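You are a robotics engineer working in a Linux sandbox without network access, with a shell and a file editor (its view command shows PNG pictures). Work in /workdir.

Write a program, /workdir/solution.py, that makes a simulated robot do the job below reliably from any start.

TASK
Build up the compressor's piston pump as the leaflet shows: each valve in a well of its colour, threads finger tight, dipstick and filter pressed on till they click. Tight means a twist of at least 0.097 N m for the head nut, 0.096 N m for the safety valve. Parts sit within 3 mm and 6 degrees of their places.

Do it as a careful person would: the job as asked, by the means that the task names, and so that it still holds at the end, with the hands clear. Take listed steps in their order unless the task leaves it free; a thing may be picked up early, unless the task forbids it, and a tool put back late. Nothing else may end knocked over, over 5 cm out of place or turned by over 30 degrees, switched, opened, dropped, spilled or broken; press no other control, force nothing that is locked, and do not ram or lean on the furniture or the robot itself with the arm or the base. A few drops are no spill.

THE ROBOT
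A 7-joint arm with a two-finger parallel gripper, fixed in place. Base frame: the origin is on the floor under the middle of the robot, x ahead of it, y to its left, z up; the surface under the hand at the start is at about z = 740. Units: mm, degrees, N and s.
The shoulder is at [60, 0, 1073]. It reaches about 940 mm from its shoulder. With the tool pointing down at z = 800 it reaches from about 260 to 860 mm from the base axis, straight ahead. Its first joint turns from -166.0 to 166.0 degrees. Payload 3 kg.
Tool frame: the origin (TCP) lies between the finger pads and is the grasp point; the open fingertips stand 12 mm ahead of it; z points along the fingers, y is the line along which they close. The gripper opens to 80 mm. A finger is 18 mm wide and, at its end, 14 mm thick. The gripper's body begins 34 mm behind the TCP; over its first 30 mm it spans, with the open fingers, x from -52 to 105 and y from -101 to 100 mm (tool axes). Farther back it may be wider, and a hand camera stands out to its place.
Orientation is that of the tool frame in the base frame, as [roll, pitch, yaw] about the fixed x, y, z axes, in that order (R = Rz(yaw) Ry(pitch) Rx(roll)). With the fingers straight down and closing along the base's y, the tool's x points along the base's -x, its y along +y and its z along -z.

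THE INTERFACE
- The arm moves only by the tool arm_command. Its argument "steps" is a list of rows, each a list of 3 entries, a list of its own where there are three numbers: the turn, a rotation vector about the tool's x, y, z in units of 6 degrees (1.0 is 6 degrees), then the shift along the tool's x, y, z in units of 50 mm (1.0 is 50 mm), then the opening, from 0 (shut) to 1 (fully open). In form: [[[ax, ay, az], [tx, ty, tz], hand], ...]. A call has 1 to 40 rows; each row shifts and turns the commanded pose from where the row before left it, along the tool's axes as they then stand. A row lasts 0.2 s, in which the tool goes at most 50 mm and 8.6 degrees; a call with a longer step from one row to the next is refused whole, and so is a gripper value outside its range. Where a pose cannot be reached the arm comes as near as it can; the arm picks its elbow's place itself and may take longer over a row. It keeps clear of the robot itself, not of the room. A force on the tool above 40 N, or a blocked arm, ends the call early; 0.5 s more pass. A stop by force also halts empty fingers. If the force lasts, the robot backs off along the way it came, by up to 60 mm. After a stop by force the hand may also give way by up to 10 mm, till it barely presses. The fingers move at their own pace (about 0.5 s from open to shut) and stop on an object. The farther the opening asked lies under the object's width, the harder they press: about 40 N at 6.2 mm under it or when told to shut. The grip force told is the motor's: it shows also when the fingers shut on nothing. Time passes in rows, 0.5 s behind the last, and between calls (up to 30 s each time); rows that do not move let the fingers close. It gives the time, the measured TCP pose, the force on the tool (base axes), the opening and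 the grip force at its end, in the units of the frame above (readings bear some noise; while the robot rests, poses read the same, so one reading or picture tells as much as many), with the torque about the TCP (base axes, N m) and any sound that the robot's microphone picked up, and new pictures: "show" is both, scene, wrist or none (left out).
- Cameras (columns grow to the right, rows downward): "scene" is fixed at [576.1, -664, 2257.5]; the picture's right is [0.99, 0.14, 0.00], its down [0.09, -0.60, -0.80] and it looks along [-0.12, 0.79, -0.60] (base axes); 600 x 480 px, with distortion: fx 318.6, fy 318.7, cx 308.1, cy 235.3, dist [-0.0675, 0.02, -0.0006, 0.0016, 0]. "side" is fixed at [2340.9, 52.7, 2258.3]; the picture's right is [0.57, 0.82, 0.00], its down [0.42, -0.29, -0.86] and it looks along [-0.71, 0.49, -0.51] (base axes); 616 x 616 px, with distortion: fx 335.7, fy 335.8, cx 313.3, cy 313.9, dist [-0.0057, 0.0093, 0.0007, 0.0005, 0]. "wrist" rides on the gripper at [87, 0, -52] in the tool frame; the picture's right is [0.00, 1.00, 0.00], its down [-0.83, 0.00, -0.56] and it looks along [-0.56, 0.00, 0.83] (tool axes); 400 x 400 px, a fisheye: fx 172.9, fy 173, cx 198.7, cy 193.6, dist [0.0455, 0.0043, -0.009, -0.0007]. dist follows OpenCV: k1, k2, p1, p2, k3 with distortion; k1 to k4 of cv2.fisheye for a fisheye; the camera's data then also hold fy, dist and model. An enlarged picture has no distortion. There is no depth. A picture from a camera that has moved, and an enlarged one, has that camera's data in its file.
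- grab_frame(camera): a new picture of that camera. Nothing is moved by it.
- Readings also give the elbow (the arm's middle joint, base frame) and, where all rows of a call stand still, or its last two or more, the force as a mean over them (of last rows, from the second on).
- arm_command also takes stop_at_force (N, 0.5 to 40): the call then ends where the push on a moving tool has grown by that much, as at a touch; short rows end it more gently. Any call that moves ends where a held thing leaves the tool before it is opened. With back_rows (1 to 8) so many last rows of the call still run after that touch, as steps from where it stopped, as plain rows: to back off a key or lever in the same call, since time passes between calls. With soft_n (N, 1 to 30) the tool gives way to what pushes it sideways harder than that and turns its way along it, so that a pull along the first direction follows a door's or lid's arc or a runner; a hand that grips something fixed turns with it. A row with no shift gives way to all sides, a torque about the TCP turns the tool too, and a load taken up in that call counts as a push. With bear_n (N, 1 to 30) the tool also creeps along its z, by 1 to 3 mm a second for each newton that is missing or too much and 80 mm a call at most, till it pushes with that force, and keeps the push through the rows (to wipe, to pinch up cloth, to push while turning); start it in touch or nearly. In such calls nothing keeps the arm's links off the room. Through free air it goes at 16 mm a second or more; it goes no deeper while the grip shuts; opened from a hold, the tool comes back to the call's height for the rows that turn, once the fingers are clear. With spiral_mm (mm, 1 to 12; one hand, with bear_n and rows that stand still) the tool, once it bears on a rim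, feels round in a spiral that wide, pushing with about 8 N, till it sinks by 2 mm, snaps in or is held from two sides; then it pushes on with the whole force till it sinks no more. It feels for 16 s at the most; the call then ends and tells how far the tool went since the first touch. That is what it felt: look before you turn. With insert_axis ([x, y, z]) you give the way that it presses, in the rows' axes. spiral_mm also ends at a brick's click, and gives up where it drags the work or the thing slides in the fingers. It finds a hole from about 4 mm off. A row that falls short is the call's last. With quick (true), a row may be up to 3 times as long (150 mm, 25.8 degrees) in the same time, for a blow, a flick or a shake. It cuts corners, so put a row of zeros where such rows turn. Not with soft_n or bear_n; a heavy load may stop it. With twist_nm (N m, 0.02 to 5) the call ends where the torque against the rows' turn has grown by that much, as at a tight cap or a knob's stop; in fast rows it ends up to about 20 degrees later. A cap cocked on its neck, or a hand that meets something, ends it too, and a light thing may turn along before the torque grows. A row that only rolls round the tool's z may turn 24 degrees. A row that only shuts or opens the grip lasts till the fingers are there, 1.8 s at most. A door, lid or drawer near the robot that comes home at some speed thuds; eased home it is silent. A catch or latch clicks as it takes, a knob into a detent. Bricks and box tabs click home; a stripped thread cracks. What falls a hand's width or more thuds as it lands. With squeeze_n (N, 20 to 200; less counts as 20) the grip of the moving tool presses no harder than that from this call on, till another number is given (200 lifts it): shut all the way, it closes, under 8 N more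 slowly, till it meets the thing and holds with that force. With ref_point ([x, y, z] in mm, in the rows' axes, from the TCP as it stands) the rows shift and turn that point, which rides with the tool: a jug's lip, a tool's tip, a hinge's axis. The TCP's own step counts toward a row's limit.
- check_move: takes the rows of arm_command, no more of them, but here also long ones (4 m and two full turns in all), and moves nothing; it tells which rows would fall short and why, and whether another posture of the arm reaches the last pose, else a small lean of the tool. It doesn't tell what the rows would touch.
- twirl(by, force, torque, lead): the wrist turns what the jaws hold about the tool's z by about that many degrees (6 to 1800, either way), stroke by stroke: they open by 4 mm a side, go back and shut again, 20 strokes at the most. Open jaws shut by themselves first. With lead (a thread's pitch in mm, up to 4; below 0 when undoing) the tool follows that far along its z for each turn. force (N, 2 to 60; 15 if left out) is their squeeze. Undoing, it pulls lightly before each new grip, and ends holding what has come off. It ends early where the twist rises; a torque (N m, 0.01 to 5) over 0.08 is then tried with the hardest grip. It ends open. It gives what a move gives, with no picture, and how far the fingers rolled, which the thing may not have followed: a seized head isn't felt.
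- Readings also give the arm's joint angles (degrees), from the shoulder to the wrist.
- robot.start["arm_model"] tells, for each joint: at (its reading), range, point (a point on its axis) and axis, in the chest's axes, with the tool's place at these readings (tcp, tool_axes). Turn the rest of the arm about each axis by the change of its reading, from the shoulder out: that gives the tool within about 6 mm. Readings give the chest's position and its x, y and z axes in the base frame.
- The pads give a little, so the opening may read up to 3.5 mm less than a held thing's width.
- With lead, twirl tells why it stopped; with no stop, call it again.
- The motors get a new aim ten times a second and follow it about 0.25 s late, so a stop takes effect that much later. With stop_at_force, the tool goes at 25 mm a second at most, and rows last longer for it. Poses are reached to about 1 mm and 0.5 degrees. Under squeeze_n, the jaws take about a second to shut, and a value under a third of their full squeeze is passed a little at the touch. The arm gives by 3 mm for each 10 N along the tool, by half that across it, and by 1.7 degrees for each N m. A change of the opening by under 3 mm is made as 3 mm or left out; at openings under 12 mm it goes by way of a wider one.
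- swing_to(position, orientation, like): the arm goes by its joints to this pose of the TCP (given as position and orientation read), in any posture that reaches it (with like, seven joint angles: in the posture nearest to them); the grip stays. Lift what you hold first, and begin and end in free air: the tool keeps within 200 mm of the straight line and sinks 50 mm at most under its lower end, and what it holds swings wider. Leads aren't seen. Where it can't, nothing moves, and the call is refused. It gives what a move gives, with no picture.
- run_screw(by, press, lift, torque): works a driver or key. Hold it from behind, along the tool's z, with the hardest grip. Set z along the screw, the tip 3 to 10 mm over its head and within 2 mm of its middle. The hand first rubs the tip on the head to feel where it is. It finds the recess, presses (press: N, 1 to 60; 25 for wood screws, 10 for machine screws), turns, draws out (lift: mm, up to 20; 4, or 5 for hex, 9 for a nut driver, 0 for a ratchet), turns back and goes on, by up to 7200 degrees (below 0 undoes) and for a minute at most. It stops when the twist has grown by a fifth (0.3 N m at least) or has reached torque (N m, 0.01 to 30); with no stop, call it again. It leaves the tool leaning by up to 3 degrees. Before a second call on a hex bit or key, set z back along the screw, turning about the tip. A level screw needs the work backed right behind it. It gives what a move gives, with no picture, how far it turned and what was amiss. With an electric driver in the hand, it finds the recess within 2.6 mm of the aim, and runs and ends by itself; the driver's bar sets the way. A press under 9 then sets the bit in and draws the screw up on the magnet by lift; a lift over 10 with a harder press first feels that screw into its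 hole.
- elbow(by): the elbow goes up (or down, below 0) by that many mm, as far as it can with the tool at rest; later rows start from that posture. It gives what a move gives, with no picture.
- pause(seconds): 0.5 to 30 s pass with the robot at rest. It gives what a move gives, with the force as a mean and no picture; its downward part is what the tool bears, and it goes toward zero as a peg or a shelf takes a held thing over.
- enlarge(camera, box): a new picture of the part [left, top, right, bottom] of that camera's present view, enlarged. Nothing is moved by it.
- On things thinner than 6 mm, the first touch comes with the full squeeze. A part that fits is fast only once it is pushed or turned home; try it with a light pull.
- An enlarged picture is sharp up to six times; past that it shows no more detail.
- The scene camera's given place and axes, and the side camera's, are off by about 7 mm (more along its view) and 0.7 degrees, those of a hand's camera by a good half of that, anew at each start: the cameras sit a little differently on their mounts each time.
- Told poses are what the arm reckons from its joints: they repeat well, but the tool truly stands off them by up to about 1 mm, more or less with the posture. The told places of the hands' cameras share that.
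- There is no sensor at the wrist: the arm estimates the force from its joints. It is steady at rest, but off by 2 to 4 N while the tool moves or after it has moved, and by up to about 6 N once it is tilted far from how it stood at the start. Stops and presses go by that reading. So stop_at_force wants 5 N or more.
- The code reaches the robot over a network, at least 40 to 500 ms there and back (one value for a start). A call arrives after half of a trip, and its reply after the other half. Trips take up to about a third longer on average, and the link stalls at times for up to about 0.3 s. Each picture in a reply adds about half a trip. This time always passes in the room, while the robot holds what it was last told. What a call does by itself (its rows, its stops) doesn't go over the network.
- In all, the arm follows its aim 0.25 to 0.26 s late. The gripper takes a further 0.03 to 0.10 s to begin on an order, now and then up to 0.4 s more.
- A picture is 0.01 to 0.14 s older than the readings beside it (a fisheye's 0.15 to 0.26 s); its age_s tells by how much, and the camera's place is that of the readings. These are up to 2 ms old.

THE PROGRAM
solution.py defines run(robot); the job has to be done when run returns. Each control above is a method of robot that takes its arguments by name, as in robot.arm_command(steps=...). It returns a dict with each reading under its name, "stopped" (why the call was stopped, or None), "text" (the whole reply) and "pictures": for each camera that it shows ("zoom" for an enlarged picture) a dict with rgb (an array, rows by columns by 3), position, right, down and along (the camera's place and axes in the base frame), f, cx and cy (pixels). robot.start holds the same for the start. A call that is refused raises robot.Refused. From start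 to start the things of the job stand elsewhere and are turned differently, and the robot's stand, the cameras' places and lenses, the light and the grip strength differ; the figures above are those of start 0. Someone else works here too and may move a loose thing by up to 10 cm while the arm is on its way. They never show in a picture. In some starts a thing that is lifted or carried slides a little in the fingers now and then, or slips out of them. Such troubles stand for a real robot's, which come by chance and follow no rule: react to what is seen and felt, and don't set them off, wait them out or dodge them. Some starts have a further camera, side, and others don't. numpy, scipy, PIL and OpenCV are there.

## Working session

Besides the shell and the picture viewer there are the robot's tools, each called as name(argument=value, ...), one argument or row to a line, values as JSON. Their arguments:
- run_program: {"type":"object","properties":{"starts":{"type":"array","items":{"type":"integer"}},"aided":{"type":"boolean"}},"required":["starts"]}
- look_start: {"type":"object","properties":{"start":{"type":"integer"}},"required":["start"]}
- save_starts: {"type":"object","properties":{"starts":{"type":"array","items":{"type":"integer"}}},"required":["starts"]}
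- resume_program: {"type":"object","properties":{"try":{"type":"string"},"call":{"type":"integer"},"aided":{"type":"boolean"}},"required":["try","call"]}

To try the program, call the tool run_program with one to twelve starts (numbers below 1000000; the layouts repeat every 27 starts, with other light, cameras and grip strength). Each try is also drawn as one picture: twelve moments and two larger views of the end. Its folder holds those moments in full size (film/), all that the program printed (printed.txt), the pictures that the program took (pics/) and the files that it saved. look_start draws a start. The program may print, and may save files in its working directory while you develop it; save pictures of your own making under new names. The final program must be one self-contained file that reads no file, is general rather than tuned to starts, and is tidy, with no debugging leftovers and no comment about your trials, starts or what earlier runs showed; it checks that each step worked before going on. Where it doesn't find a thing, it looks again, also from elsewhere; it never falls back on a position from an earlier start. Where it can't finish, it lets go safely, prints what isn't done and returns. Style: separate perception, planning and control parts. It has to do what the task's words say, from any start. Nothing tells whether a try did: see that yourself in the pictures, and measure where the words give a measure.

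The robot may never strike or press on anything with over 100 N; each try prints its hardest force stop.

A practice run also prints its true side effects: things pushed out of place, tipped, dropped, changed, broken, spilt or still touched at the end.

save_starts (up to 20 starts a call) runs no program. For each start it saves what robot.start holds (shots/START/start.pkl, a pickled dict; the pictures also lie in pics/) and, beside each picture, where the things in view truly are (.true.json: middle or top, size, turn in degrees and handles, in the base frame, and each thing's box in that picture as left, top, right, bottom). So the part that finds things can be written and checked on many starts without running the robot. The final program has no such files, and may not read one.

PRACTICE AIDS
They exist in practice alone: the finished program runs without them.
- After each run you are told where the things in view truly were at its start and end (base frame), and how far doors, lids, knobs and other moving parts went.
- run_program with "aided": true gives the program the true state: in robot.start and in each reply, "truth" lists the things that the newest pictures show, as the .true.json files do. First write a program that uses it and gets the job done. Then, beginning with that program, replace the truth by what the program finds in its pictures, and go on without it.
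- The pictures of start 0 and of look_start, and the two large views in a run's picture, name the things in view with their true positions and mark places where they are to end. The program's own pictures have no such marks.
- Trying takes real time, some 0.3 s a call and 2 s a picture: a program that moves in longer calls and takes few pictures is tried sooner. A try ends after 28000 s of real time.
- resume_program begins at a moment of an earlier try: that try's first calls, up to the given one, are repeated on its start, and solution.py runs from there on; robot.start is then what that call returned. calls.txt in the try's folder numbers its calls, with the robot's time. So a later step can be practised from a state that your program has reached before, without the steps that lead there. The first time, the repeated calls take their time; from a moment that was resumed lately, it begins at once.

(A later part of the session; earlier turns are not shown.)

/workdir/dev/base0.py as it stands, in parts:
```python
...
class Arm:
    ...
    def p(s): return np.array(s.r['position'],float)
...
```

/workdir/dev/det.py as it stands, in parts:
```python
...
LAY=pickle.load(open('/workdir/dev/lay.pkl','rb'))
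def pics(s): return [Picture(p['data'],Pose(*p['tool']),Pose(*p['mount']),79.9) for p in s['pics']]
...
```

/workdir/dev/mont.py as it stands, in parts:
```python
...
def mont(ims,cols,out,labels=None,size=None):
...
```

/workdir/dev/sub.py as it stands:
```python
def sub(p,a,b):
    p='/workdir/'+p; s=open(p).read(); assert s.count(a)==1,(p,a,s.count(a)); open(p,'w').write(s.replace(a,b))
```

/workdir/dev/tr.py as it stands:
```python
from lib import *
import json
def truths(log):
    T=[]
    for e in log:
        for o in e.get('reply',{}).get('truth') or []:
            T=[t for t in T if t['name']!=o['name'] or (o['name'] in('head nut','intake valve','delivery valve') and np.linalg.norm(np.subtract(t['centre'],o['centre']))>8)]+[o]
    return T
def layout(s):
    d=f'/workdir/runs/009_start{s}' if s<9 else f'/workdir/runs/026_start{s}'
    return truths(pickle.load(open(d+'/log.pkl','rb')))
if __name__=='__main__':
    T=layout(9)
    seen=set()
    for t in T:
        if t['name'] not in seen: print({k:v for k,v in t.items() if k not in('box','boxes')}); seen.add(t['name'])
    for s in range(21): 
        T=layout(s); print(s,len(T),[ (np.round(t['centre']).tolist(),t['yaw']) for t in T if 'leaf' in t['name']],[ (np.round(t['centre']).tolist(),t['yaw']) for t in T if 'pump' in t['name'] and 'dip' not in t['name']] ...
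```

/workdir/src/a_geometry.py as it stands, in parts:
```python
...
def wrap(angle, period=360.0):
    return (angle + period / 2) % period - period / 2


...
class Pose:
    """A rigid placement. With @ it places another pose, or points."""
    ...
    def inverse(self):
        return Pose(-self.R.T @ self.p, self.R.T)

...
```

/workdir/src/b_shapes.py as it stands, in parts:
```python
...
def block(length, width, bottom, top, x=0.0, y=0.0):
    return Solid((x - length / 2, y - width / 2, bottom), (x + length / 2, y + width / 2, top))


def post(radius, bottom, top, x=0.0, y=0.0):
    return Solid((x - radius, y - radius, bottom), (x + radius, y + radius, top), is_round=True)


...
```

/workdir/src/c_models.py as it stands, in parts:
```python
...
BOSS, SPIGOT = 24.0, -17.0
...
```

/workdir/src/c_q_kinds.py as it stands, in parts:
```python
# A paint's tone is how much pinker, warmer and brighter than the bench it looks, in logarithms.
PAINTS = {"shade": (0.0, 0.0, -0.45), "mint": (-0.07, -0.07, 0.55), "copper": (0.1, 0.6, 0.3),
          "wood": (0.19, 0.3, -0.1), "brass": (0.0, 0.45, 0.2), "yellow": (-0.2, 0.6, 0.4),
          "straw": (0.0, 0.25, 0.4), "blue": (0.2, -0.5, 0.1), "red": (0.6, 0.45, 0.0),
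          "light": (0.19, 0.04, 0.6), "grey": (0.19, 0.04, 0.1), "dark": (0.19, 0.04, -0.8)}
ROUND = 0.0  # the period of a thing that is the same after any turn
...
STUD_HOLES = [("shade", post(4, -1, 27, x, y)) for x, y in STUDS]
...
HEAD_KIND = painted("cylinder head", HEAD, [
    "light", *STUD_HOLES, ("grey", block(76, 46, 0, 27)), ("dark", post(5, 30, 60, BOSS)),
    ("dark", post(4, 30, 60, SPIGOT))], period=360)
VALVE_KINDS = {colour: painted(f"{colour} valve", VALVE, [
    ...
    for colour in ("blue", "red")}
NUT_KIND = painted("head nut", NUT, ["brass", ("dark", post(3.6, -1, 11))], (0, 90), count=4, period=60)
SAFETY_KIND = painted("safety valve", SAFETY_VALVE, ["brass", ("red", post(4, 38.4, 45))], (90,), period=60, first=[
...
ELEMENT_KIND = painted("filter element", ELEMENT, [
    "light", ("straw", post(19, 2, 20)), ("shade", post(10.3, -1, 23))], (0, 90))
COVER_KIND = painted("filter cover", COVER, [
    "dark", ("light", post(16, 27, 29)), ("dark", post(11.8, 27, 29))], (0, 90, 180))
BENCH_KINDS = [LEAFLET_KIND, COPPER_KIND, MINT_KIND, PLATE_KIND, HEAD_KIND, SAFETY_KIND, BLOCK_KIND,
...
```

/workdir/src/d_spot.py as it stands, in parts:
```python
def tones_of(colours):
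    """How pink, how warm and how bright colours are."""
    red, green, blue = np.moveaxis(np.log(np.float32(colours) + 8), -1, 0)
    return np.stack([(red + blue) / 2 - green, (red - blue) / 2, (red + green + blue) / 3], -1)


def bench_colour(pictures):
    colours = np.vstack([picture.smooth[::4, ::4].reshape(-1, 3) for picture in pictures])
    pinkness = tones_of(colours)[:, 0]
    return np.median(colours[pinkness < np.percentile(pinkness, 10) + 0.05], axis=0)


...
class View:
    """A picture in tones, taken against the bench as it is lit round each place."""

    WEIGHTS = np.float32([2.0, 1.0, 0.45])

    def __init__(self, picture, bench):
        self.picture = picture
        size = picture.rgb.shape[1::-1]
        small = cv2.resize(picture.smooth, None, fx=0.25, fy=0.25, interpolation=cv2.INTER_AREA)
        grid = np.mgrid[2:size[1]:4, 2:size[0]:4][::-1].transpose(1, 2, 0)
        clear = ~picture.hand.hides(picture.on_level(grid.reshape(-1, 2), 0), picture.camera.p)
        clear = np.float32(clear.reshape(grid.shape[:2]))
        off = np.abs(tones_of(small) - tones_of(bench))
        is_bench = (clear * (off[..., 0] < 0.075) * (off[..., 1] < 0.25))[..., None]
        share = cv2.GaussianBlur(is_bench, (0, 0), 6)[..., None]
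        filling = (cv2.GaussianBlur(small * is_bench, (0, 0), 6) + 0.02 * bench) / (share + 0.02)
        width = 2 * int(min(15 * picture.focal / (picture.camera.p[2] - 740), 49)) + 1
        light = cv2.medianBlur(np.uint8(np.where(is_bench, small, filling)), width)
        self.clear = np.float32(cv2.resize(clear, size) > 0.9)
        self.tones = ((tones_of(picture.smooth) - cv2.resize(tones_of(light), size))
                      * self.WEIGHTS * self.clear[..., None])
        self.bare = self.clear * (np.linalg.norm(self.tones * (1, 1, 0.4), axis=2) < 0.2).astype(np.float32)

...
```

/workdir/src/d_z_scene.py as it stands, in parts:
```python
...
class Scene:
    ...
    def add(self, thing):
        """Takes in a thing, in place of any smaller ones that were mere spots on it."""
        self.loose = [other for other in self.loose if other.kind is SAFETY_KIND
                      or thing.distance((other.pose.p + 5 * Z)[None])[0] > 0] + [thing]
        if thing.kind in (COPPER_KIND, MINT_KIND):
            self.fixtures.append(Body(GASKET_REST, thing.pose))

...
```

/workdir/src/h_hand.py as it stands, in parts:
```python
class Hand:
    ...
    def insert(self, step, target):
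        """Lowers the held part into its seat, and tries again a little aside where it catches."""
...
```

```bash
cd /workdir; cat dev/det.py dev/drops.py dev/lib.py dev/mkdet.py; ls runs | tail -30; ls
```

```text
from lib import *
import time,collections
from multiprocessing import Pool
KN={'copper gasket':COPPER_KIND,'head gasket':MINT_KIND,'valve plate':PLATE_KIND,'cylinder head':HEAD_KIND,'intake valve':VALVE_KINDS['blue'],'delivery valve':VALVE_KINDS['red'],'head nut':NUT_KIND,'safety valve':SAFETY_KIND,'pump dipstick':DIPSTICK_KIND,'filter base':BASE_KIND,'pleated element':ELEMENT_KIND,'filter cover':COVER_KIND,'drilled block':BLOCK_KIND,'leaflet':LEAFLET_KIND,'pump':PUMP_KIND}
LAY=pickle.load(open('/workdir/dev/lay.pkl','rb'))
def pics(s): return [Picture(p['data'],Pose(*p['tool']),Pose(*p['mount']),79.9) for p in s['pics']]
def one(s):
    P=pics(s); bench=bench_colour(P); V=[View(p,bench) for p in P]; pump=Body(PUMP,Pose(*s['pump'])); T=LAY[int(s['name'][4:])%27]+[dict(name='pump',centre=pump.pose.p,yaw=pump.pose.yaw)]
    out={}; tones=collections.defaultdict(list)
    for n in names:
        k=KN[n]; tt=[t for t in T if t['name']==n]; best=[0]*len(tt); err=[0]*len(tt); false=(0,'')
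        for vi,v in enumerate(V):
          for look in k.looks[:2 if n=='leaflet' else 1]:
            def wanted(a):
                q=pump.pose.inverse()@a
                return np.ones(len(a),bool) if n=='pump' else ~pump.hides(a,v.picture.camera.p)&(pump.distance(a)>0)&(q[:,1]>-360)&(q[:,1]<(400 if n=='leaflet' else 300))
            for sc,po in v.spot(look,740,k.count+2,wanted):
                c=po@((0,96.5,0) if n=='leaflet' else (0,0,0)); d=[np.hypot(*(c-t['centre'])[:2]) for t in tt]
                if d and min(d)<(25 if n=='leaflet' else 9):
                    i=np.argmin(d)
                    if sc>best[i]: best[i]=sc; err[i]=d[i]
                    if sc>.6:
                        seen=v.at(v.tones,((po@look.resting.inverse())@look.points)[None])[0]/v.WEIGHTS
                        for p in set(look.paints): tones[n,p].append(seen[np.array(look.paints)==p].mean(0))
                elif tt and sc>false[0]:
                    o=min(T,key=lambda t:np.hypot(*(c-t['centre'])[:2])); false=(sc,f"{o['name'].split()[-1]}+{np.hypot(*(c-o['centre'])[:2]):.0f}@{vi}")
        out[n]=(min(best,default=-1),max(err,default=0),*false)
    return out,dict(tones)
if __name__=='__main__':
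    names=[n for n in KN if len(sys.argv)<2 or any(a in n for a in sys.argv[1:])]
    S=pickle.load(open('/workdir/dev/det.pkl','rb')); t0=time.time(); cv2.setNumThreads(1)
    R=Pool(2).map(one,S)
    for n in names:
        r=[(o[n],s['name']) for (o,_),s in zip(R,S) if o[n][0]>=0]; tr=sorted(r,key=lambda a:a[0][0]); fa=sorted(r,key=lambda a:-a[0][2])
        print(f'{n[:14]:14} true med {np.median([a[0][0] for a in r]):.2f} low',*[f'{a[0][0]:.2f}({a[1]})' for a in tr[:4]],f'err {max(a[0][1] for a in r):.0f} | false med {np.median([a[0][2] for a in r]):.2f}',*[f'{a[0][2]:.2f}({a[1]} {a[0][3]})' for a in fa[:3]])
        for key in dict.fromkeys(k for _,t in R for k in t if k[0]==n):
            a=np.array([np.mean(t[key],0) for _,t in R if key in t]); print('       ',key[1],np.median(a,0),a.std(0),end='')
        print()
    print(time.time()-t0)
from lib import *
def drops(run='038',starts=(0,1,2,29,4,5,42,66,70,72,86,94)):
    out=[]
    for s in starts:
        P,log=runpics(f'{run}.{s}')
        for i,p in enumerate(P):
            if 'wide' in p.tags and p.tags['wide']['t'] and p.tags['wide']['t']['centre'][2]>700:
                w=p.tags['wide']; rest=[]
                for q in P[i+1:]:
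                    if 'zoom' in q.tags or 'close' in q.tags: rest.append(q)
                    else: break
                out.append(dict(start=s,kind=w['kind'],t=w['t'],wide=p,zoom=rest[0],close=rest[1:],scene=w['scene'],pump=Pose(*w['pump'])))
    return out
if __name__=='__main__':
    D=drops(); ims=[];L=[]
    for kind in ('blue valve','red valve','head nut','safety valve','filter base','filter cover','filter element','cylinder head','valve plate'):
        seen={}
        for d in D:
            k=round(d['t']['tilt']/20)
            if d['kind']==kind and k and d['close'] and seen.get(k,0)<(2 if 'valve' in kind or 'base' in kind or 'cover' in kind else 1):
                seen[k]=seen.get(k,0)+1; ims.append(d['close'][0].rgb); L.append(f"{d['start']} {kind} t{d['t']['tilt']}")
    print(len(ims)); mont(ims,6,'/workdir/view/a.png',L,size=300)
"offline helpers: the program's code plus old logs as Pictures"
import sys,glob,pickle
sys.path.insert(0,'/workdir/dev')
import tools
from tools import loadrun,mont,R_of
import numpy as np
np.set_printoptions(precision=2,suppress=True,linewidth=200)
tag=lambda *a,**k:None
for f in sorted(glob.glob('/workdir/src/*.py')): exec(compile(open(f).read(),f,'exec'))
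_th=np.arctan2(.5626,.8267)
NOM=Pose([86.45,0,-52.7],np.array([[0,1,0],[-np.cos(_th),0,-np.sin(_th)],[-np.sin(_th),0,np.cos(_th)]]).T)
def told(p):
    R=np.array([p['right'],p['down'],p['along']]).T; u,_,v=np.linalg.svd(R); return Pose(p['position'],u@v)
def old(p,mount=NOM,opening=None,nom=NOM):
    q=Picture(p,told(p)@nom.inverse(),mount,p.get('opening',80) if opening is None else opening); q.tag=p.get('tag'); return q
def show(pic,bodies=(),k=2,others=(),col=(255,0,255)):
    im=cv2.resize(pic.rgb,None,fx=k,fy=k,interpolation=cv2.INTER_CUBIC)
    for b in bodies:
        s=Sight(pic,b,[o for o in list(bodies)+list(others) if o is not b])
        for u,v in pic.project(b.pose@s.edges[:,:3]):
            cv2.circle(im,(int(round((u+.5)*k-.5)),int(round((v+.5)*k-.5))),1,col,-1)
    return im
def rect(pic,pose,w,h,res):
    xs=(np.arange(int(w/res))+.5)*res-w/2; ys=h/2-(np.arange(int(h/res))+.5)*res
    a,b=np.meshgrid(xs,ys); uv=pic.project(pose@np.stack([a,b,0*a],-1)).astype(np.float32)
    return cv2.remap(pic.rgb,uv[...,0],uv[...,1],cv2.INTER_CUBIC)
def fitshape(build,x0,pose,pics,spread=(9,9,0,0,0,0),others=(),fixed=(),reaches=(1.5,1,.7,.5,.5,.4),sag=.4):
    "build(**params)->Shape; fits params, pose and a small shift of each picture"
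    names=[k for k in x0 if k not in fixed]; x={k:v+(0 if k in fixed else .00137*(i+1)**1.3) for i,(k,v) in enumerate(x0.items())}; free=np.flatnonzero(spread)
    sags=np.zeros((len(pics),3)); nf=len(free); nn=len(names)
    for reach in reaches:
        sh=build(**x); J=[];E=[]
        for n,p in enumerate(pics):
            ps=pose.shifted(sags[n])
            eye=ps.inverse()@p.camera.p; all_=sh.edges_from(eye); mask=p.shows(ps@all_[:,:3],[Body(sh,ps),*others])
            S=Sight(p,Body(sh,ps),others); pl=p.camera.inverse()@ps
            if len(S.edges)<5: continue
            S.search(pl,reach); e=S.errors(pl); cols=np.zeros((len(e),nf+nn+sags.size))
            for c,i in enumerate(free): cols[:,c]=(S.errors(pl.nudged(np.eye(6)[i]*1e-3))-e)/1e-3
            for i in range(3): cols[:,nf+nn+3*n+i]=(S.errors(p.camera.inverse()@ps.shifted(np.eye(3)[i]*1e-3))-e)/1e-3
            for c,k in enumerate(names):
                for h in(1e-5,-1e-5):
                    ed=build(**{**x,k:x[k]+h}).edges_from(eye)
                    if len(ed)==len(mask): break
                S.edges=ed[mask]; cols[:,nf+c]=(S.errors(pl)-e)/h
            J.append(cols); E.append(e)
        J=np.vstack(J);E=np.concatenate(E); d=np.zeros(J.shape[1])
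        pr=np.r_[np.full(nf+nn,.5),np.full(sags.size,9/sag**2)]; cur=np.r_[np.zeros(nf+nn),sags.ravel()]
        for _ in range(8):
            w=1/(1+((E+J@d)/max(.6,reach))**2); H=(J.T*w)@J+np.diag(pr); d=-np.linalg.solve(H,(J.T*w)@E+pr*cur)
        st=np.zeros(6); st[free]=d[:nf]; pose=pose.nudged(st); sags+=d[nf+nn:].reshape(-1,3)
        for k,v in zip(names,d[nf:]): x[k]+=v
    sd=np.sqrt(np.diag(np.linalg.inv(H)))[nf:]
    print('pose',pose.p,round(pose.yaw,2),'med',round(float(np.median(abs(E))),2),'sag',abs(sags).max(0),'\n   ',' '.join(f'{k}={x[k]:.2f}({s:.2f})' for k,s in zip(names,sd)))
    return build(**x),[pose.shifted(s) for s in sags]
def runpics(d,mount=None):
    "the run's enlarged pictures as Pictures, with tags"
    log=loadrun(rundir(d)); out=[]
    for n,e in enumerate(log):
        if 'pic' in e:
            q=Picture(e['reply']['pictures']['zoom'],Pose(*e['pic']['tool']),mount or Pose(*e['pic']['mount']),min(e['pic']['opening'],79.9))
            q.tags=dict(e.get('tags',[])); q.n=n; q.truth=e['reply'].get('truth'); q.file=e['reply']['pictures']['zoom']['file']; out.append(q)
    return out,log
def rundir(d):
    import os
    if d.startswith('/'): return d
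    if '.' in d: d=d.replace('.','_start')
    return f'/workdir/runs/{d}' if os.path.isdir(f'/workdir/runs/{d}') else glob.glob(f'/workdir/runs/{d}*')[0]
"dataset of survey pictures with the truth"
from tr import *
S=[]
for run,starts in (('026',range(9,21)),('037',(3,29,30,42,66,70,72,86,94,97,108,116)),('032',(0,1,12,13,14,21,22,23,24,25,26))):
    for s in starts:
        P,log=runpics(f'{run}.{s}')
        if run=='032':
            end=next(n for n,e in enumerate(log) if 'scene' in dict(e.get('tags',[])))
            W=[p for p in P if 20<p.n<=end and log[p.n]['args']['box'][0]==99][:10]
            first=next(n for n,e in enumerate(log) if log[n].get('args',{}).get('box',[0])[0]==99 and n>15)
            pump=Pose(*dict(log[end]['tags'])['scene']['pump'])
        else: W=[p for p in P if 'survey' in p.tags]; end=W[-1].n; pump=None
        T=truths(log[:end+1])
        if pump is None:
            exec(open('table.py').read()); x,y,yaw=TABLE[s%27][0]; pump=Pose.level((x,y,852),yaw)
        S.append(dict(name=f'{run}.{s}',pump=(pump.p,pump.R),truth=T,pics=[dict(data=dict(rgb=p.rgb,f=p.focal,cx=p.centre[0],cy=p.centre[1]),tool=(p.tool.p,p.tool.R),mount=((p.tool.inverse()@p.camera).p,(p.tool.inverse()@p.camera).R)) for p in W]))
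        print(run,s,len(W),len(T))
pickle.dump(S,open('det.pkl','wb'))
032_start22
032_start23
032_start24
032_start25
032_start26
032_start3
037_start108
037_start116
037_start29
037_start3
037_start30
037_start42
037_start66
037_start70
037_start72
037_start86
037_start94
037_start97
038_start0
038_start1
038_start2
038_start29
038_start4
038_start42
038_start5
038_start66
038_start70
038_start72
038_start86
038_start94
dev
pics
runs
shots
solution.py
src
src_old1
src_old2
src_old3
start0
view
```

View /workdir/start0/pics/000_scene.png

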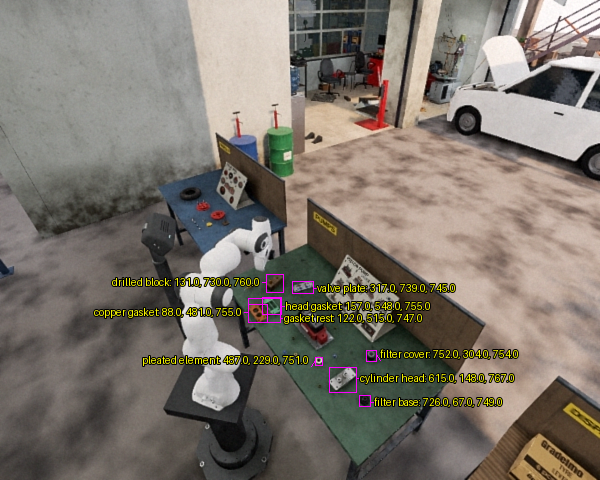

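```bash
cd /workdir/dev; cat sub.py tools.py va.py tr.py; cat > /tmp/a.py <<'E'
import sys; sys.path.insert(0,'/workdir/dev')
from det import *
S=pickle.load(open('/workdir/dev/det.pkl','rb'))
s=[s for s in S if s['name']=='037.70'][0]; s2=[s for s in S if s['name']=='026.14'][0]
print([len(x['pics']) for x in S])
mont([p.rgb for p in pics(s)[:8]]+[p.rgb for p in pics(s2)[:4]],4,'/workdir/view/a.png',size=400)
E
python /tmp/a.py
```

```text
def sub(p,a,b):
    p='/workdir/'+p; s=open(p).read(); assert s.count(a)==1,(p,a,s.count(a)); open(p,'w').write(s.replace(a,b))
import sys,json,pickle,numpy as np,cv2
sys.path.insert(0,'/workdir/dev')
from base0 import *
from mont import mont
from PIL import Image
def loadpic(path):
    d=json.load(open(path[:-4]+'.json')); d={k:(np.array(v) if isinstance(v,list) else v) for k,v in d.items()}; d['rgb']=np.array(Image.open(path).convert('RGB')); return d
def rectify(pic,c,yaw,w,h,res):
    xs=(np.arange(int(w/res))+.5)*res-w/2; ys=h/2-(np.arange(int(h/res))+.5)*res
    X,Y=np.meshgrid(xs,ys); P=np.stack([X.ravel(),Y.ravel(),0*X.ravel()],-1)@Rz(yaw).T+c
    uv=project(pic,P).astype(np.float32).reshape(X.shape+(2,))
    return cv2.remap(pic['rgb'],uv[...,0],uv[...,1],cv2.INTER_CUBIC)
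def grid(im,res,step=10):
    im=im.copy(); h,w=im.shape[:2]
    for k in range(-50,51):
        x=int(round(w/2+k*step/res-.5)); y=int(round(h/2+k*step/res-.5))
        col=(255,255,0) if k%5==0 else (0,255,255)
        if 0<=x<w: im[::4,x]=col
        if 0<=y<h: im[y,::4]=col
    return im
import glob,os
def loadrun(d):
    "log entries with rgb put back"
    log=pickle.load(open(d+'/log.pkl','rb'))
    nums=sorted({int(os.path.basename(f).split('_')[0]) for f in glob.glob(d+'/pics/*.png')})
    es=[e for e in log if 'reply' in e and e['reply'].get('pictures')]
    if len(nums)!=len(es): print('mismatch',len(nums),len(es))
    for k,e in zip(nums,es):
        for c,p in e['reply']['pictures'].items():
            f=f'{d}/pics/{k:03d}_{c}.png'; p['file']=f
            if os.path.exists(f): p['rgb']=np.array(Image.open(f).convert('RGB'))
    return log
"va.py run:n run:n ... : the pictures at or after these calls"
from lib import *
ims=[];L=[];C={}
for a in sys.argv[1:]:
    r,n=a.split(':')
    if r not in C: C[r]=runpics(r)[0]
    p=next(p for p in C[r] if p.n>=int(n)); ims.append(p.rgb); L.append(f'{r} {p.n}')
cols=min(len(ims),3 if len(ims)<=6 else 4)
mont(ims,cols,'/workdir/view/a.png',L,size=min(600,1600//cols))
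from lib import *
import json
def truths(log):
    T=[]
    for e in log:
        for o in e.get('reply',{}).get('truth') or []:
            T=[t for t in T if t['name']!=o['name'] or (o['name'] in('head nut','intake valve','delivery valve') and np.linalg.norm(np.subtract(t['centre'],o['centre']))>8)]+[o]
    return T
def layout(s):
    d=f'/workdir/runs/009_start{s}' if s<9 else f'/workdir/runs/026_start{s}'
    return truths(pickle.load(open(d+'/log.pkl','rb')))
if __name__=='__main__':
    T=layout(9)
    seen=set()
    for t in T:
        if t['name'] not in seen: print({k:v for k,v in t.items() if k not in('box','boxes')}); seen.add(t['name'])
    for s in range(21): 
        T=layout(s); print(s,len(T),[ (np.round(t['centre']).tolist(),t['yaw']) for t in T if 'leaf' in t['name']],[ (np.round(t['centre']).tolist(),t['yaw']) for t in T if 'pump' in t['name'] and 'dip' not in t['name']])
[8, 8, 8, 8, 8, 8, 8, 8, 8, 8, 8, 8, 8, 8, 8, 8, 8, 8, 8, 8, 7, 8, 8, 8, 7, 8, 7, 5, 10, 10, 7, 10, 8, 10, 10]
```

View /workdir/view/a.png

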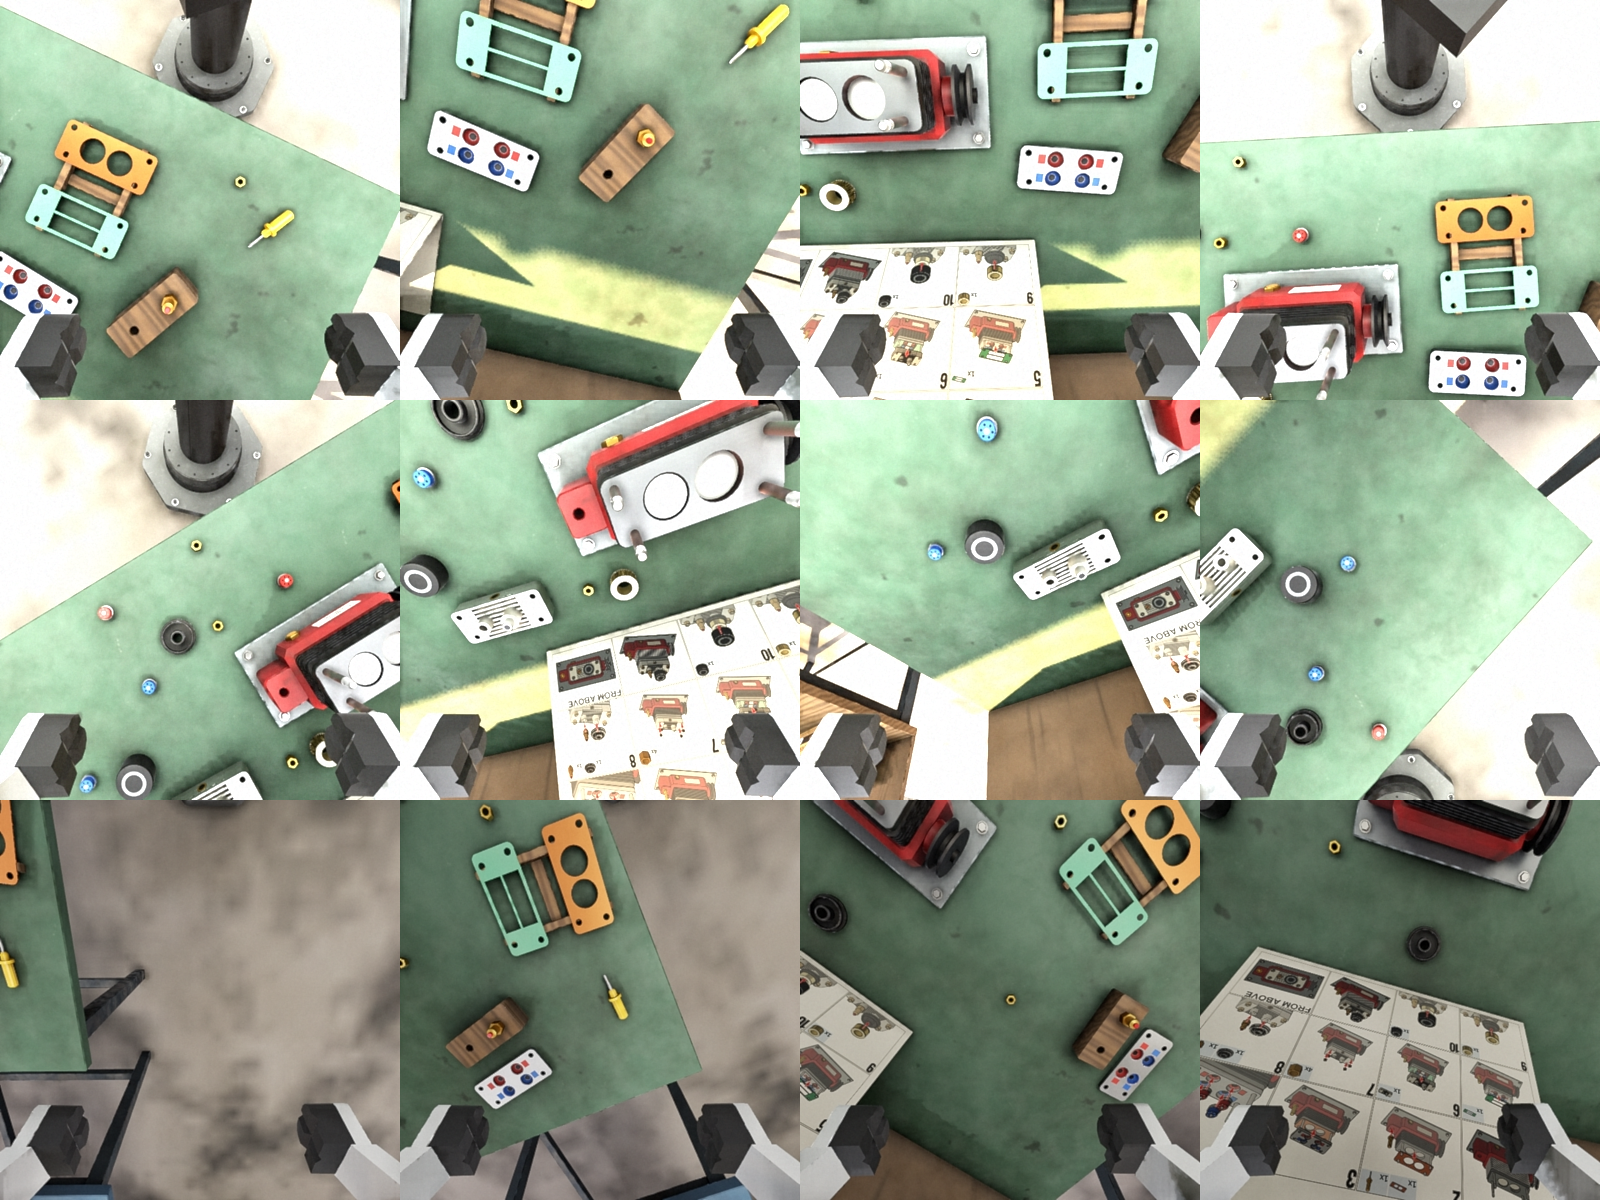

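```bash
cd /workdir/dev; python - <<'E'
from sub import sub
sub('src/c_q_kinds.py','''PAINTS = {"shade": (0.0, 0.0, -0.45), "mint": (-0.07, -0.07, 0.55), "copper": (0.1, 0.6, 0.3),
          "wood": (0.19, 0.3, -0.1), "brass": (0.0, 0.45, 0.2), "yellow": (-0.2, 0.6, 0.4),
          "straw": (0.0, 0.25, 0.4), "blue": (0.2, -0.5, 0.1), "red": (0.6, 0.45, 0.0),
          "light": (0.19, 0.04, 0.6), "grey": (0.19, 0.04, 0.1), "dark": (0.19, 0.04, -0.8)}''',
'''PAINTS = {"shade": (0.0, 0.07, -0.5), "mint": (-0.05, -0.09, 0.7), "copper": (0.16, 0.58, 0.4),
          "wood": (0.19, 0.3, 0.1), "brass": (0.0, 0.55, 0.25), "yellow": (-0.2, 0.7, 0.5),
          "straw": (0.0, 0.3, 0.5), "blue": (0.25, -0.4, 0.15), "red": (0.6, 0.45, 0.0),
          "light": (0.21, 0.03, 0.95), "grey": (0.21, 0.03, 0.35), "dusky": (0.21, 0.02, -0.1),
          "dark": (0.21, 0.04, -1.0), "bore": (0.03, 0.4, -0.9)}''')
sub('src/c_q_kinds.py','''["brass", ("dark", post(3.6, -1, 11))]''','''["brass", ("bore", post(3.6, -1, 11))]''')
sub('src/c_q_kinds.py','''("shade", post(10.3, -1, 23))]''','''("bore", post(10.3, -1, 23))]''')
sub('src/c_q_kinds.py','''    "dark", ("light", post(16, 27, 29)), ("dark", post(11.8, 27, 29))], (0, 90, 180))''','''    "dark", ("dusky", post(26, 27, 29)), ("light", post(16, 27, 29)), ("dusky", post(11.8, 27, 29))],
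    (0, 90, 180))''')
sub('src/c_q_kinds.py','''"light", *STUD_HOLES, ("grey", block(76, 46, 0, 27)), ("dark", post(5, 30, 60, BOSS)),
    ("dark", post(4, 30, 60, SPIGOT))]''','''"light", *STUD_HOLES, ("bore", post(5, 30, 60, BOSS)), ("bore", post(4, 30, 60, SPIGOT))]''')
sub('src/d_spot.py','''    """How pink, how warm and how bright colours are."""
    red, green, blue = np.moveaxis(np.log(np.float32(colours) + 8), -1, 0)
''','''    """How pink, how warm and how bright colours are, with the camera's soft highlights undone."""
    red, green, blue = np.moveaxis(np.log(0.03 - np.log(1 - np.float32(colours) / 290)), -1, 0)
''')
sub('src/d_spot.py','''(off[..., 0] < 0.075) * (off[..., 1] < 0.25))''','''(off[..., 0] < 0.1) * (off[..., 1] < 0.3))''')
sub('src/d_spot.py','''pinkness < np.percentile(pinkness, 10) + 0.05]''','''pinkness < np.percentile(pinkness, 10) + 0.06]''')
sub('src/d_spot.py','WEIGHTS = np.float32([2.0, 1.0, 0.45])','WEIGHTS = np.float32([2.0, 1.0, 0.4])')
E
OMP_NUM_THREADS=1 python det.py
```

```text
copper gasket  true med 0.93 low 0.88(037.70) 0.90(032.14) 0.91(037.3) 0.92(026.18) err 4 | false med 0.66 0.73(037.108 block+12@1) 0.72(037.29 valve+752@6) 0.71(037.3 block+8@1)
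        copper [0.18 0.58 0.39] [0.04 0.08 0.09]        shade [ 0.05  0.15 -0.57] [0.02 0.03 0.11]
head gasket    true med 0.84 low 0.77(026.9) 0.78(037.29) 0.80(026.20) 0.81(032.13) err 4 | false med 0.00 0.00(026.9 ) 0.00(026.10 ) 0.00(026.11 )
        shade [-0.02 -0.   -0.33] [0.01 0.01 0.06]        mint [-0.1  -0.08  0.7 ] [0.04 0.02 0.08]
valve plate    true med 0.95 low 0.92(037.94) 0.92(037.42) 0.92(037.3) 0.92(037.29) err 4 | false med 0.77 0.81(032.23 head+7@9) 0.81(026.17 head+8@3) 0.81(026.19 head+5@3)
        blue [ 0.33 -0.33  0.1 ] [0.03 0.06 0.1 ]        light [ 0.24 -0.    1.  ] [0.02 0.05 0.16]        shade [ 0.23 -0.01 -0.35] [0.03 0.05 0.28]        red [ 0.59  0.36 -0.01] [0.04 0.04 0.1 ]
cylinder head  true med 0.94 low 0.85(037.29) 0.89(032.0) 0.89(037.3) 0.92(037.42) err 5 | false med 0.80 0.91(026.19 head+9@5) 0.86(026.10 plate+12@7) 0.86(032.1 plate+159@1)
        light [0.19 0.03 0.9 ] [0.02 0.03 0.1 ]        shade [ 0.18  0.04 -0.36] [0.03 0.02 0.26]        bore [ 0.19  0.04 -0.11] [0.02 0.02 0.44]
intake valve   true med 0.98 low 0.91(026.14) 0.93(032.13) 0.95(037.3) 0.95(037.94) err 6 | false med 0.78 0.91(026.17 valve+10@5) 0.87(026.19 valve+12@5) 0.84(032.25 plate+27@5)
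        blue [ 0.27 -0.43  0.23] [0.03 0.04 0.06]        light [ 0.28 -0.31  0.67] [0.03 0.05 0.12]
delivery valve true med 0.98 low 0.00(026.14) 0.97(037.29) 0.97(032.12) 0.97(026.12) err 6 | false med 0.88 0.92(037.70 nut+103@3) 0.91(026.19 nut+100@2) 0.90(037.97 nut+102@3)
        light [0.51 0.33 0.67] [0.05 0.06 0.11]        red [0.66 0.51 0.1 ] [0.04 0.04 0.09]
head nut       true med 0.87 low 0.82(032.12) 0.83(037.70) 0.83(032.21) 0.84(037.30) err 6 | false med 0.76 0.80(026.15 block+23@2) 0.79(037.30 element+16@7) 0.78(026.16 element+19@5)
        bore [-0.02  0.5  -0.83] [0.04 0.05 0.23]        brass [0.01 0.37 0.25] [0.02 0.04 0.1 ]
safety valve   true med 0.94 low 0.87(026.15) 0.88(037.86) 0.89(032.1) 0.90(032.21) err 5 | false med 0.84 0.87(026.9 dipstick+20@0) 0.87(037.97 valve+61@3) 0.87(026.13 nut+45@7)
        wood [0.2  0.33 0.17] [0.02 0.03 0.08]        brass [-0.02  0.69  0.1 ] [0.06 0.05 0.17]        red [0.69 0.67 0.27] [0.11 0.11 0.18]
pump dipstick  true med 0.98 low 0.92(026.19) 0.94(037.70) 0.94(037.108) 0.94(037.3) err 7 | false med 0.94 0.97(032.25 dipstick+29@3) 0.95(037.116 dipstick+33@3) 0.95(032.26 dipstick+29@1)
        light [0.17 0.03 0.68] [0.03 0.02 0.17]        yellow [-0.22  0.71  0.56] [0.04 0.07 0.1 ]
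filter base    true med 0.96 low 0.94(037.3) 0.95(037.30) 0.95(037.29) 0.96(032.12) err 8 | false med 0.87 0.96(026.19 base+10@5) 0.95(032.24 base+9@7) 0.95(026.9 base+9@6)
        dark [ 0.21  0.04 -1.05] [0.02 0.02 0.11]
pleated elemen true med 0.93 low 0.85(026.14) 0.89(032.24) 0.90(037.94) 0.90(037.3) err 4 | false med 0.74 0.78(032.26 cover+3@6) 0.77(026.9 cover+1@2) 0.76(037.116 cover+3@7)
        light [0.18 0.09 1.13] [0.03 0.04 0.13]        bore [ 0.08  0.25 -0.87] [0.02 0.03 0.3 ]
filter cover   true med 0.95 low 0.93(037.3) 0.94(032.25) 0.94(037.108) 0.94(032.24) err 4 | false med 0.81 0.87(032.14 valve+202@7) 0.87(032.26 cover+285@7) 0.85(032.23 dipstick+390@0)
        light [0.21 0.   0.71] [0.02 0.02 0.08]        dusky [ 0.21  0.01 -0.1 ] [0.02 0.01 0.05]
drilled block  true med 0.93 low 0.83(032.14) 0.91(037.42) 0.91(032.23) 0.91(026.10) err 6 | false med 0.82 0.89(032.0 block+10@1) 0.86(037.97 valve+525@6) 0.85(037.86 cover+570@6)
        wood [0.19 0.31 0.12] [0.02 0.02 0.08]
leaflet        true med 0.99 low 0.00(037.42) 0.96(037.3) 0.99(032.0) 0.99(037.116) err 12 | false med 0.97 0.99(026.10 base+167@6) 0.99(037.116 leaflet+187@5) 0.99(032.1 leaflet+216@2)
        light [0.18 0.07 0.88] [0.02 0.03 0.14]
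pump           true med 0.83 low 0.71(037.108) 0.71(032.22) 0.72(037.72) 0.74(032.0) err 9 | false med 0.74 0.86(032.21 pump+9@5) 0.78(026.17 valve+113@6) 0.77(026.14 pump+13@6)
        dark [ 0.14  0.05 -0.36] [0.07 0.02 0.25]        light [0.18 0.01 0.63] [0.04 0.04 0.18]        grey [0.19 0.03 0.34] [0.03 0.02 0.07]        red [0.63 0.4  0.11] [0.11 0.1  0.12]
162.78507161140442
```

```bash
cd /workdir/dev; cat > /tmp/a.py <<'E'
import sys; sys.path.insert(0,'/workdir/dev')
from det import *
S=pickle.load(open('/workdir/dev/det.pkl','rb'))
seen=set(); A=[]
for s in S:
    l=int(s['name'][4:])%27
    if l in seen: continue
    seen.add(l); pump=Pose(*s['pump'])
    for t in LAY[l]:
        q=pump.inverse()@np.array(t['centre'],float)
        if t['name']=='leaflet': print(l,pump.p,round(pump.yaw,1),'leaf',q.round(),round(wrap(t['yaw']-pump.yaw),1), 'robot',(pump.inverse()@np.zeros(3))[:2].round())
        else: A.append(q)
A=np.array(A); print(A.min(0),A.max(0))
E
python /tmp/a.py
```

```text
9 [353.1 494.3 852. ] -45.1 leaf [ 96. 324.  21.] 0.1 robot [ 101. -599.]
10 [353.6 495.  852. ] -45.2 leaf [-55. 278.  21.] -0.8 robot [ 102. -600.]
11 [495.7 422.1 852. ] -44.8 leaf [-72. 299.  21.] 0.8 robot [ -54. -649.]
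13 [423.  566.6 852. ] -45.0 leaf [ 32. 321.  21.] 1.0 robot [ 102. -700.]
14 [499.8 198.2 852. ] -90.0 leaf [ 16. 333.  21.] -1.0 robot [ 198. -500.]
15 [495.1 355.7 852. ] -44.9 leaf [ 72. 319.  21.] -3.1 robot [-100. -601.]
16 [600.7 319.6 852. ] -44.9 leaf [ 32. 291.  21.] -1.1 robot [-200. -650.]
3 [421.8 424.2 852. ] -44.9 leaf [-112.  313.   21.] 6.9 robot [   1. -598.]
0 [423.1 424.2 852. ] -45.0 leaf [ 53. 313.  21.] -2.0 robot [   1. -599.]
8 [281.1 496.2 852. ] -45.1 leaf [-57. 284.  21.] 3.1 robot [ 153. -549.]
1 [494.57 353.52 852.29] -44.8 leaf [ -2. 291.  21.] -1.2 robot [-101. -599.]
22 [424.47 424.41 852.2 ] -45.1 leaf [ 17. 300.  21.] -3.9 robot [   1. -600.]
23 [353.04 494.93 851.97] -45.0 leaf [ 41. 315.  21.] 5.0 robot [ 101. -600.]
24 [671.95 177.6  852.45] -44.8 leaf [-68. 311.  21.] 4.8 robot [-351. -600.]
26 [354.05 494.22 852.79] -45.2 leaf [-14. 306.  20.] 5.2 robot [ 101. -599.]
[-521.8  -239.43 -107.79] [514.88 243.01 -58.97]
```

```bash
cd /workdir/dev; cat slips.py; ls ../runs | sed 's/_start.*//' | uniq -c | tail -22 | tr '\n' ' '; python slips.py 032 037 038 2>&1 | tail -60
```

```text
"slips.py runs...: where held things left the tool"
from lib import *
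import re
for d in sorted(sum([glob.glob(f'/workdir/runs/{r}*') for r in sys.argv[1:]],[])):
    log=pickle.load(open(d+'/log.pkl','rb')); took=None; n_take=len(re.findall('took ag',open(d+'/diag.txt').read()))
    out=[]
    for n,e in enumerate(log):
        R=e.get('reply',{})
        if 'left the tool' in (R.get('stopped') or ''):
            k=n
            while not (log[k]['name']=='arm_command' and 'squeeze_n' in log[k]['args'] and log[k]['args']['steps'][0][2]==0): k-=1
            G=log[k]['reply']
            out.append(f"   call {n} ({e['name']} {len(e['args'].get('steps',[]))} rows, {n-k} after grip) {R['stopped'][:22]} t+{R['clock']-G['clock']:.1f} sq {log[k]['args']['squeeze_n']} w {G['opening']} moved {np.linalg.norm(np.subtract(R['position'],G['position'])):.0f} up {R['position'][2]-G['position'][2]:.0f} heard {R.get('heard')} op {R['opening']}")
    print(d.split('/')[-1],n_take,'takes'); print(*out,sep='\n') if out else None
      1 013       1 014       1 015       1 016       1 017       1 018       1 019       1 020       1 021       1 022       1 023       1 024       1 025      12 026       1 027       1 028       3 029       3 030       3 031      12 032      12 037      12 038 032_start0 10 takes
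032_start1 4 takes
   call 113 (arm_command 33 rows, 3 after grip) stopped in row 26: the t+8.3 sq 20 w 55.9 moved 308 up 160 heard thud op 34.2
032_start12 1 takes
032_start13 5 takes
   call 143 (arm_command 40 rows, 3 after grip) stopped in row 11: the t+7.1 sq 40.0 w 56.1 moved 112 up 91 heard None op 0.0
032_start14 2 takes
032_start21 9 takes
032_start22 1 takes
032_start23 11 takes
032_start24 10 takes
032_start25 13 takes
   call 267 (arm_command 32 rows, 3 after grip) stopped in row 21: the t+7.3 sq 40.0 w 15.6 moved 221 up 116 heard thud op 0.0
   call 329 (arm_command 31 rows, 3 after grip) stopped in row 18: the t+6.8 sq 40.0 w 15.6 moved 206 up 98 heard None op 0.0
032_start26 4 takes
   call 160 (arm_command 34 rows, 3 after grip) stopped in row 21: the t+7.7 sq 40.0 w 56.0 moved 128 up 121 heard thud op 0.0
032_start3 0 takes
037_start108 16 takes
   call 66 (arm_command 7 rows, 2 after grip) stopped in row 7: the  t+2.1 sq 20 w 55.5 moved 14 up 14 heard None op 39.5
037_start116 14 takes
037_start29 15 takes
   call 66 (arm_command 7 rows, 2 after grip) stopped in row 3: the  t+1.5 sq 20 w 55.7 moved 7 up 7 heard None op 41.0
037_start3 7 takes
037_start30 8 takes
037_start42 16 takes
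037_start66 14 takes
   call 141 (arm_command 10 rows, 5 after grip) stopped in row 10: the t+10.6 sq 40.0 w 56.0 moved 672 up 8 heard None op 4.4
037_start70 12 takes
037_start72 15 takes
037_start86 14 takes
   call 80 (arm_command 7 rows, 2 after grip) stopped in row 6: the  t+1.9 sq 20 w 55.8 moved 13 up 13 heard None op 39.4
037_start94 12 takes
037_start97 12 takes
   call 57 (arm_command 4 rows, 1 after grip) stopped in row 4: the  t+1.5 sq 40.0 w 56.0 moved 12 up 12 heard None op 0.0
038_start0 13 takes
   call 301 (arm_command 9 rows, 3 after grip) stopped in row 5: the  t+3.4 sq 20 w 55.0 moved 199 up 199 heard thud op 40.3
   call 313 (swing_to 0 rows, 4 after grip) the held thing left th t+6.3 sq 20 w 55.6 moved 440 up 279 heard thud op 37.2
038_start1 10 takes
   call 125 (swing_to 0 rows, 4 after grip) the held thing left th t+7.8 sq 40.0 w 15.2 moved 560 up 275 heard thud op 0.0
   call 199 (arm_command 6 rows, 5 after grip) stopped in row 6: the  t+9.5 sq 20 w 55.1 moved 741 up 137 heard thud op 39.5
038_start2 12 takes
038_start29 12 takes
038_start4 14 takes
   call 108 (arm_command 9 rows, 3 after grip) stopped in row 3: the  t+2.7 sq 40.0 w 15.6 moved 126 up 126 heard None op 0.0
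   call 268 (swing_to 0 rows, 4 after grip) the held thing left th t+6.9 sq 20 w 55.5 moved 779 up 274 heard thud op 35.3
038_start42 14 takes
038_start5 13 takes
   call 249 (arm_command 9 rows, 3 after grip) stopped in row 9: the  t+4.6 sq 20 w 55.2 moved 273 up 273 heard thud op 37.6
   call 261 (arm_command 7 rows, 5 after grip) stopped in row 5: the  t+12.3 sq 40.0 w 56.0 moved 324 up 153 heard thud op 0.0
   call 273 (swing_to 0 rows, 4 after grip) the held thing left th t+7.2 sq 20 w 55.6 moved 311 up 293 heard thud op 34.4
038_start66 12 takes
   call 149 (arm_command 5 rows, 5 after grip) stopped in row 4: the  t+8.0 sq 40.0 w 15.6 moved 488 up 180 heard thud op 0.0
038_start70 10 takes
   call 76 (arm_command 10 rows, 3 after grip) stopped in row 5: the  t+3.6 sq 20 w 35.3 moved 182 up 182 heard thud op 10.4
   call 208 (arm_command 10 rows, 3 after grip) stopped in row 10: the t+4.6 sq 40.0 w 56.0 moved 281 up 281 heard thud op 0.0
038_start72 13 takes
038_start86 11 takes
   call 122 (arm_command 10 rows, 3 after grip) stopped in row 9: the  t+4.3 sq 40.0 w 12.4 moved 282 up 282 heard thud op 0.0
038_start94 10 takes
   call 201 (swing_to 0 rows, 4 after grip) the held thing left th t+7.6 sq 20 w 55.9 moved 288 up 274 heard thud op 38.4
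```

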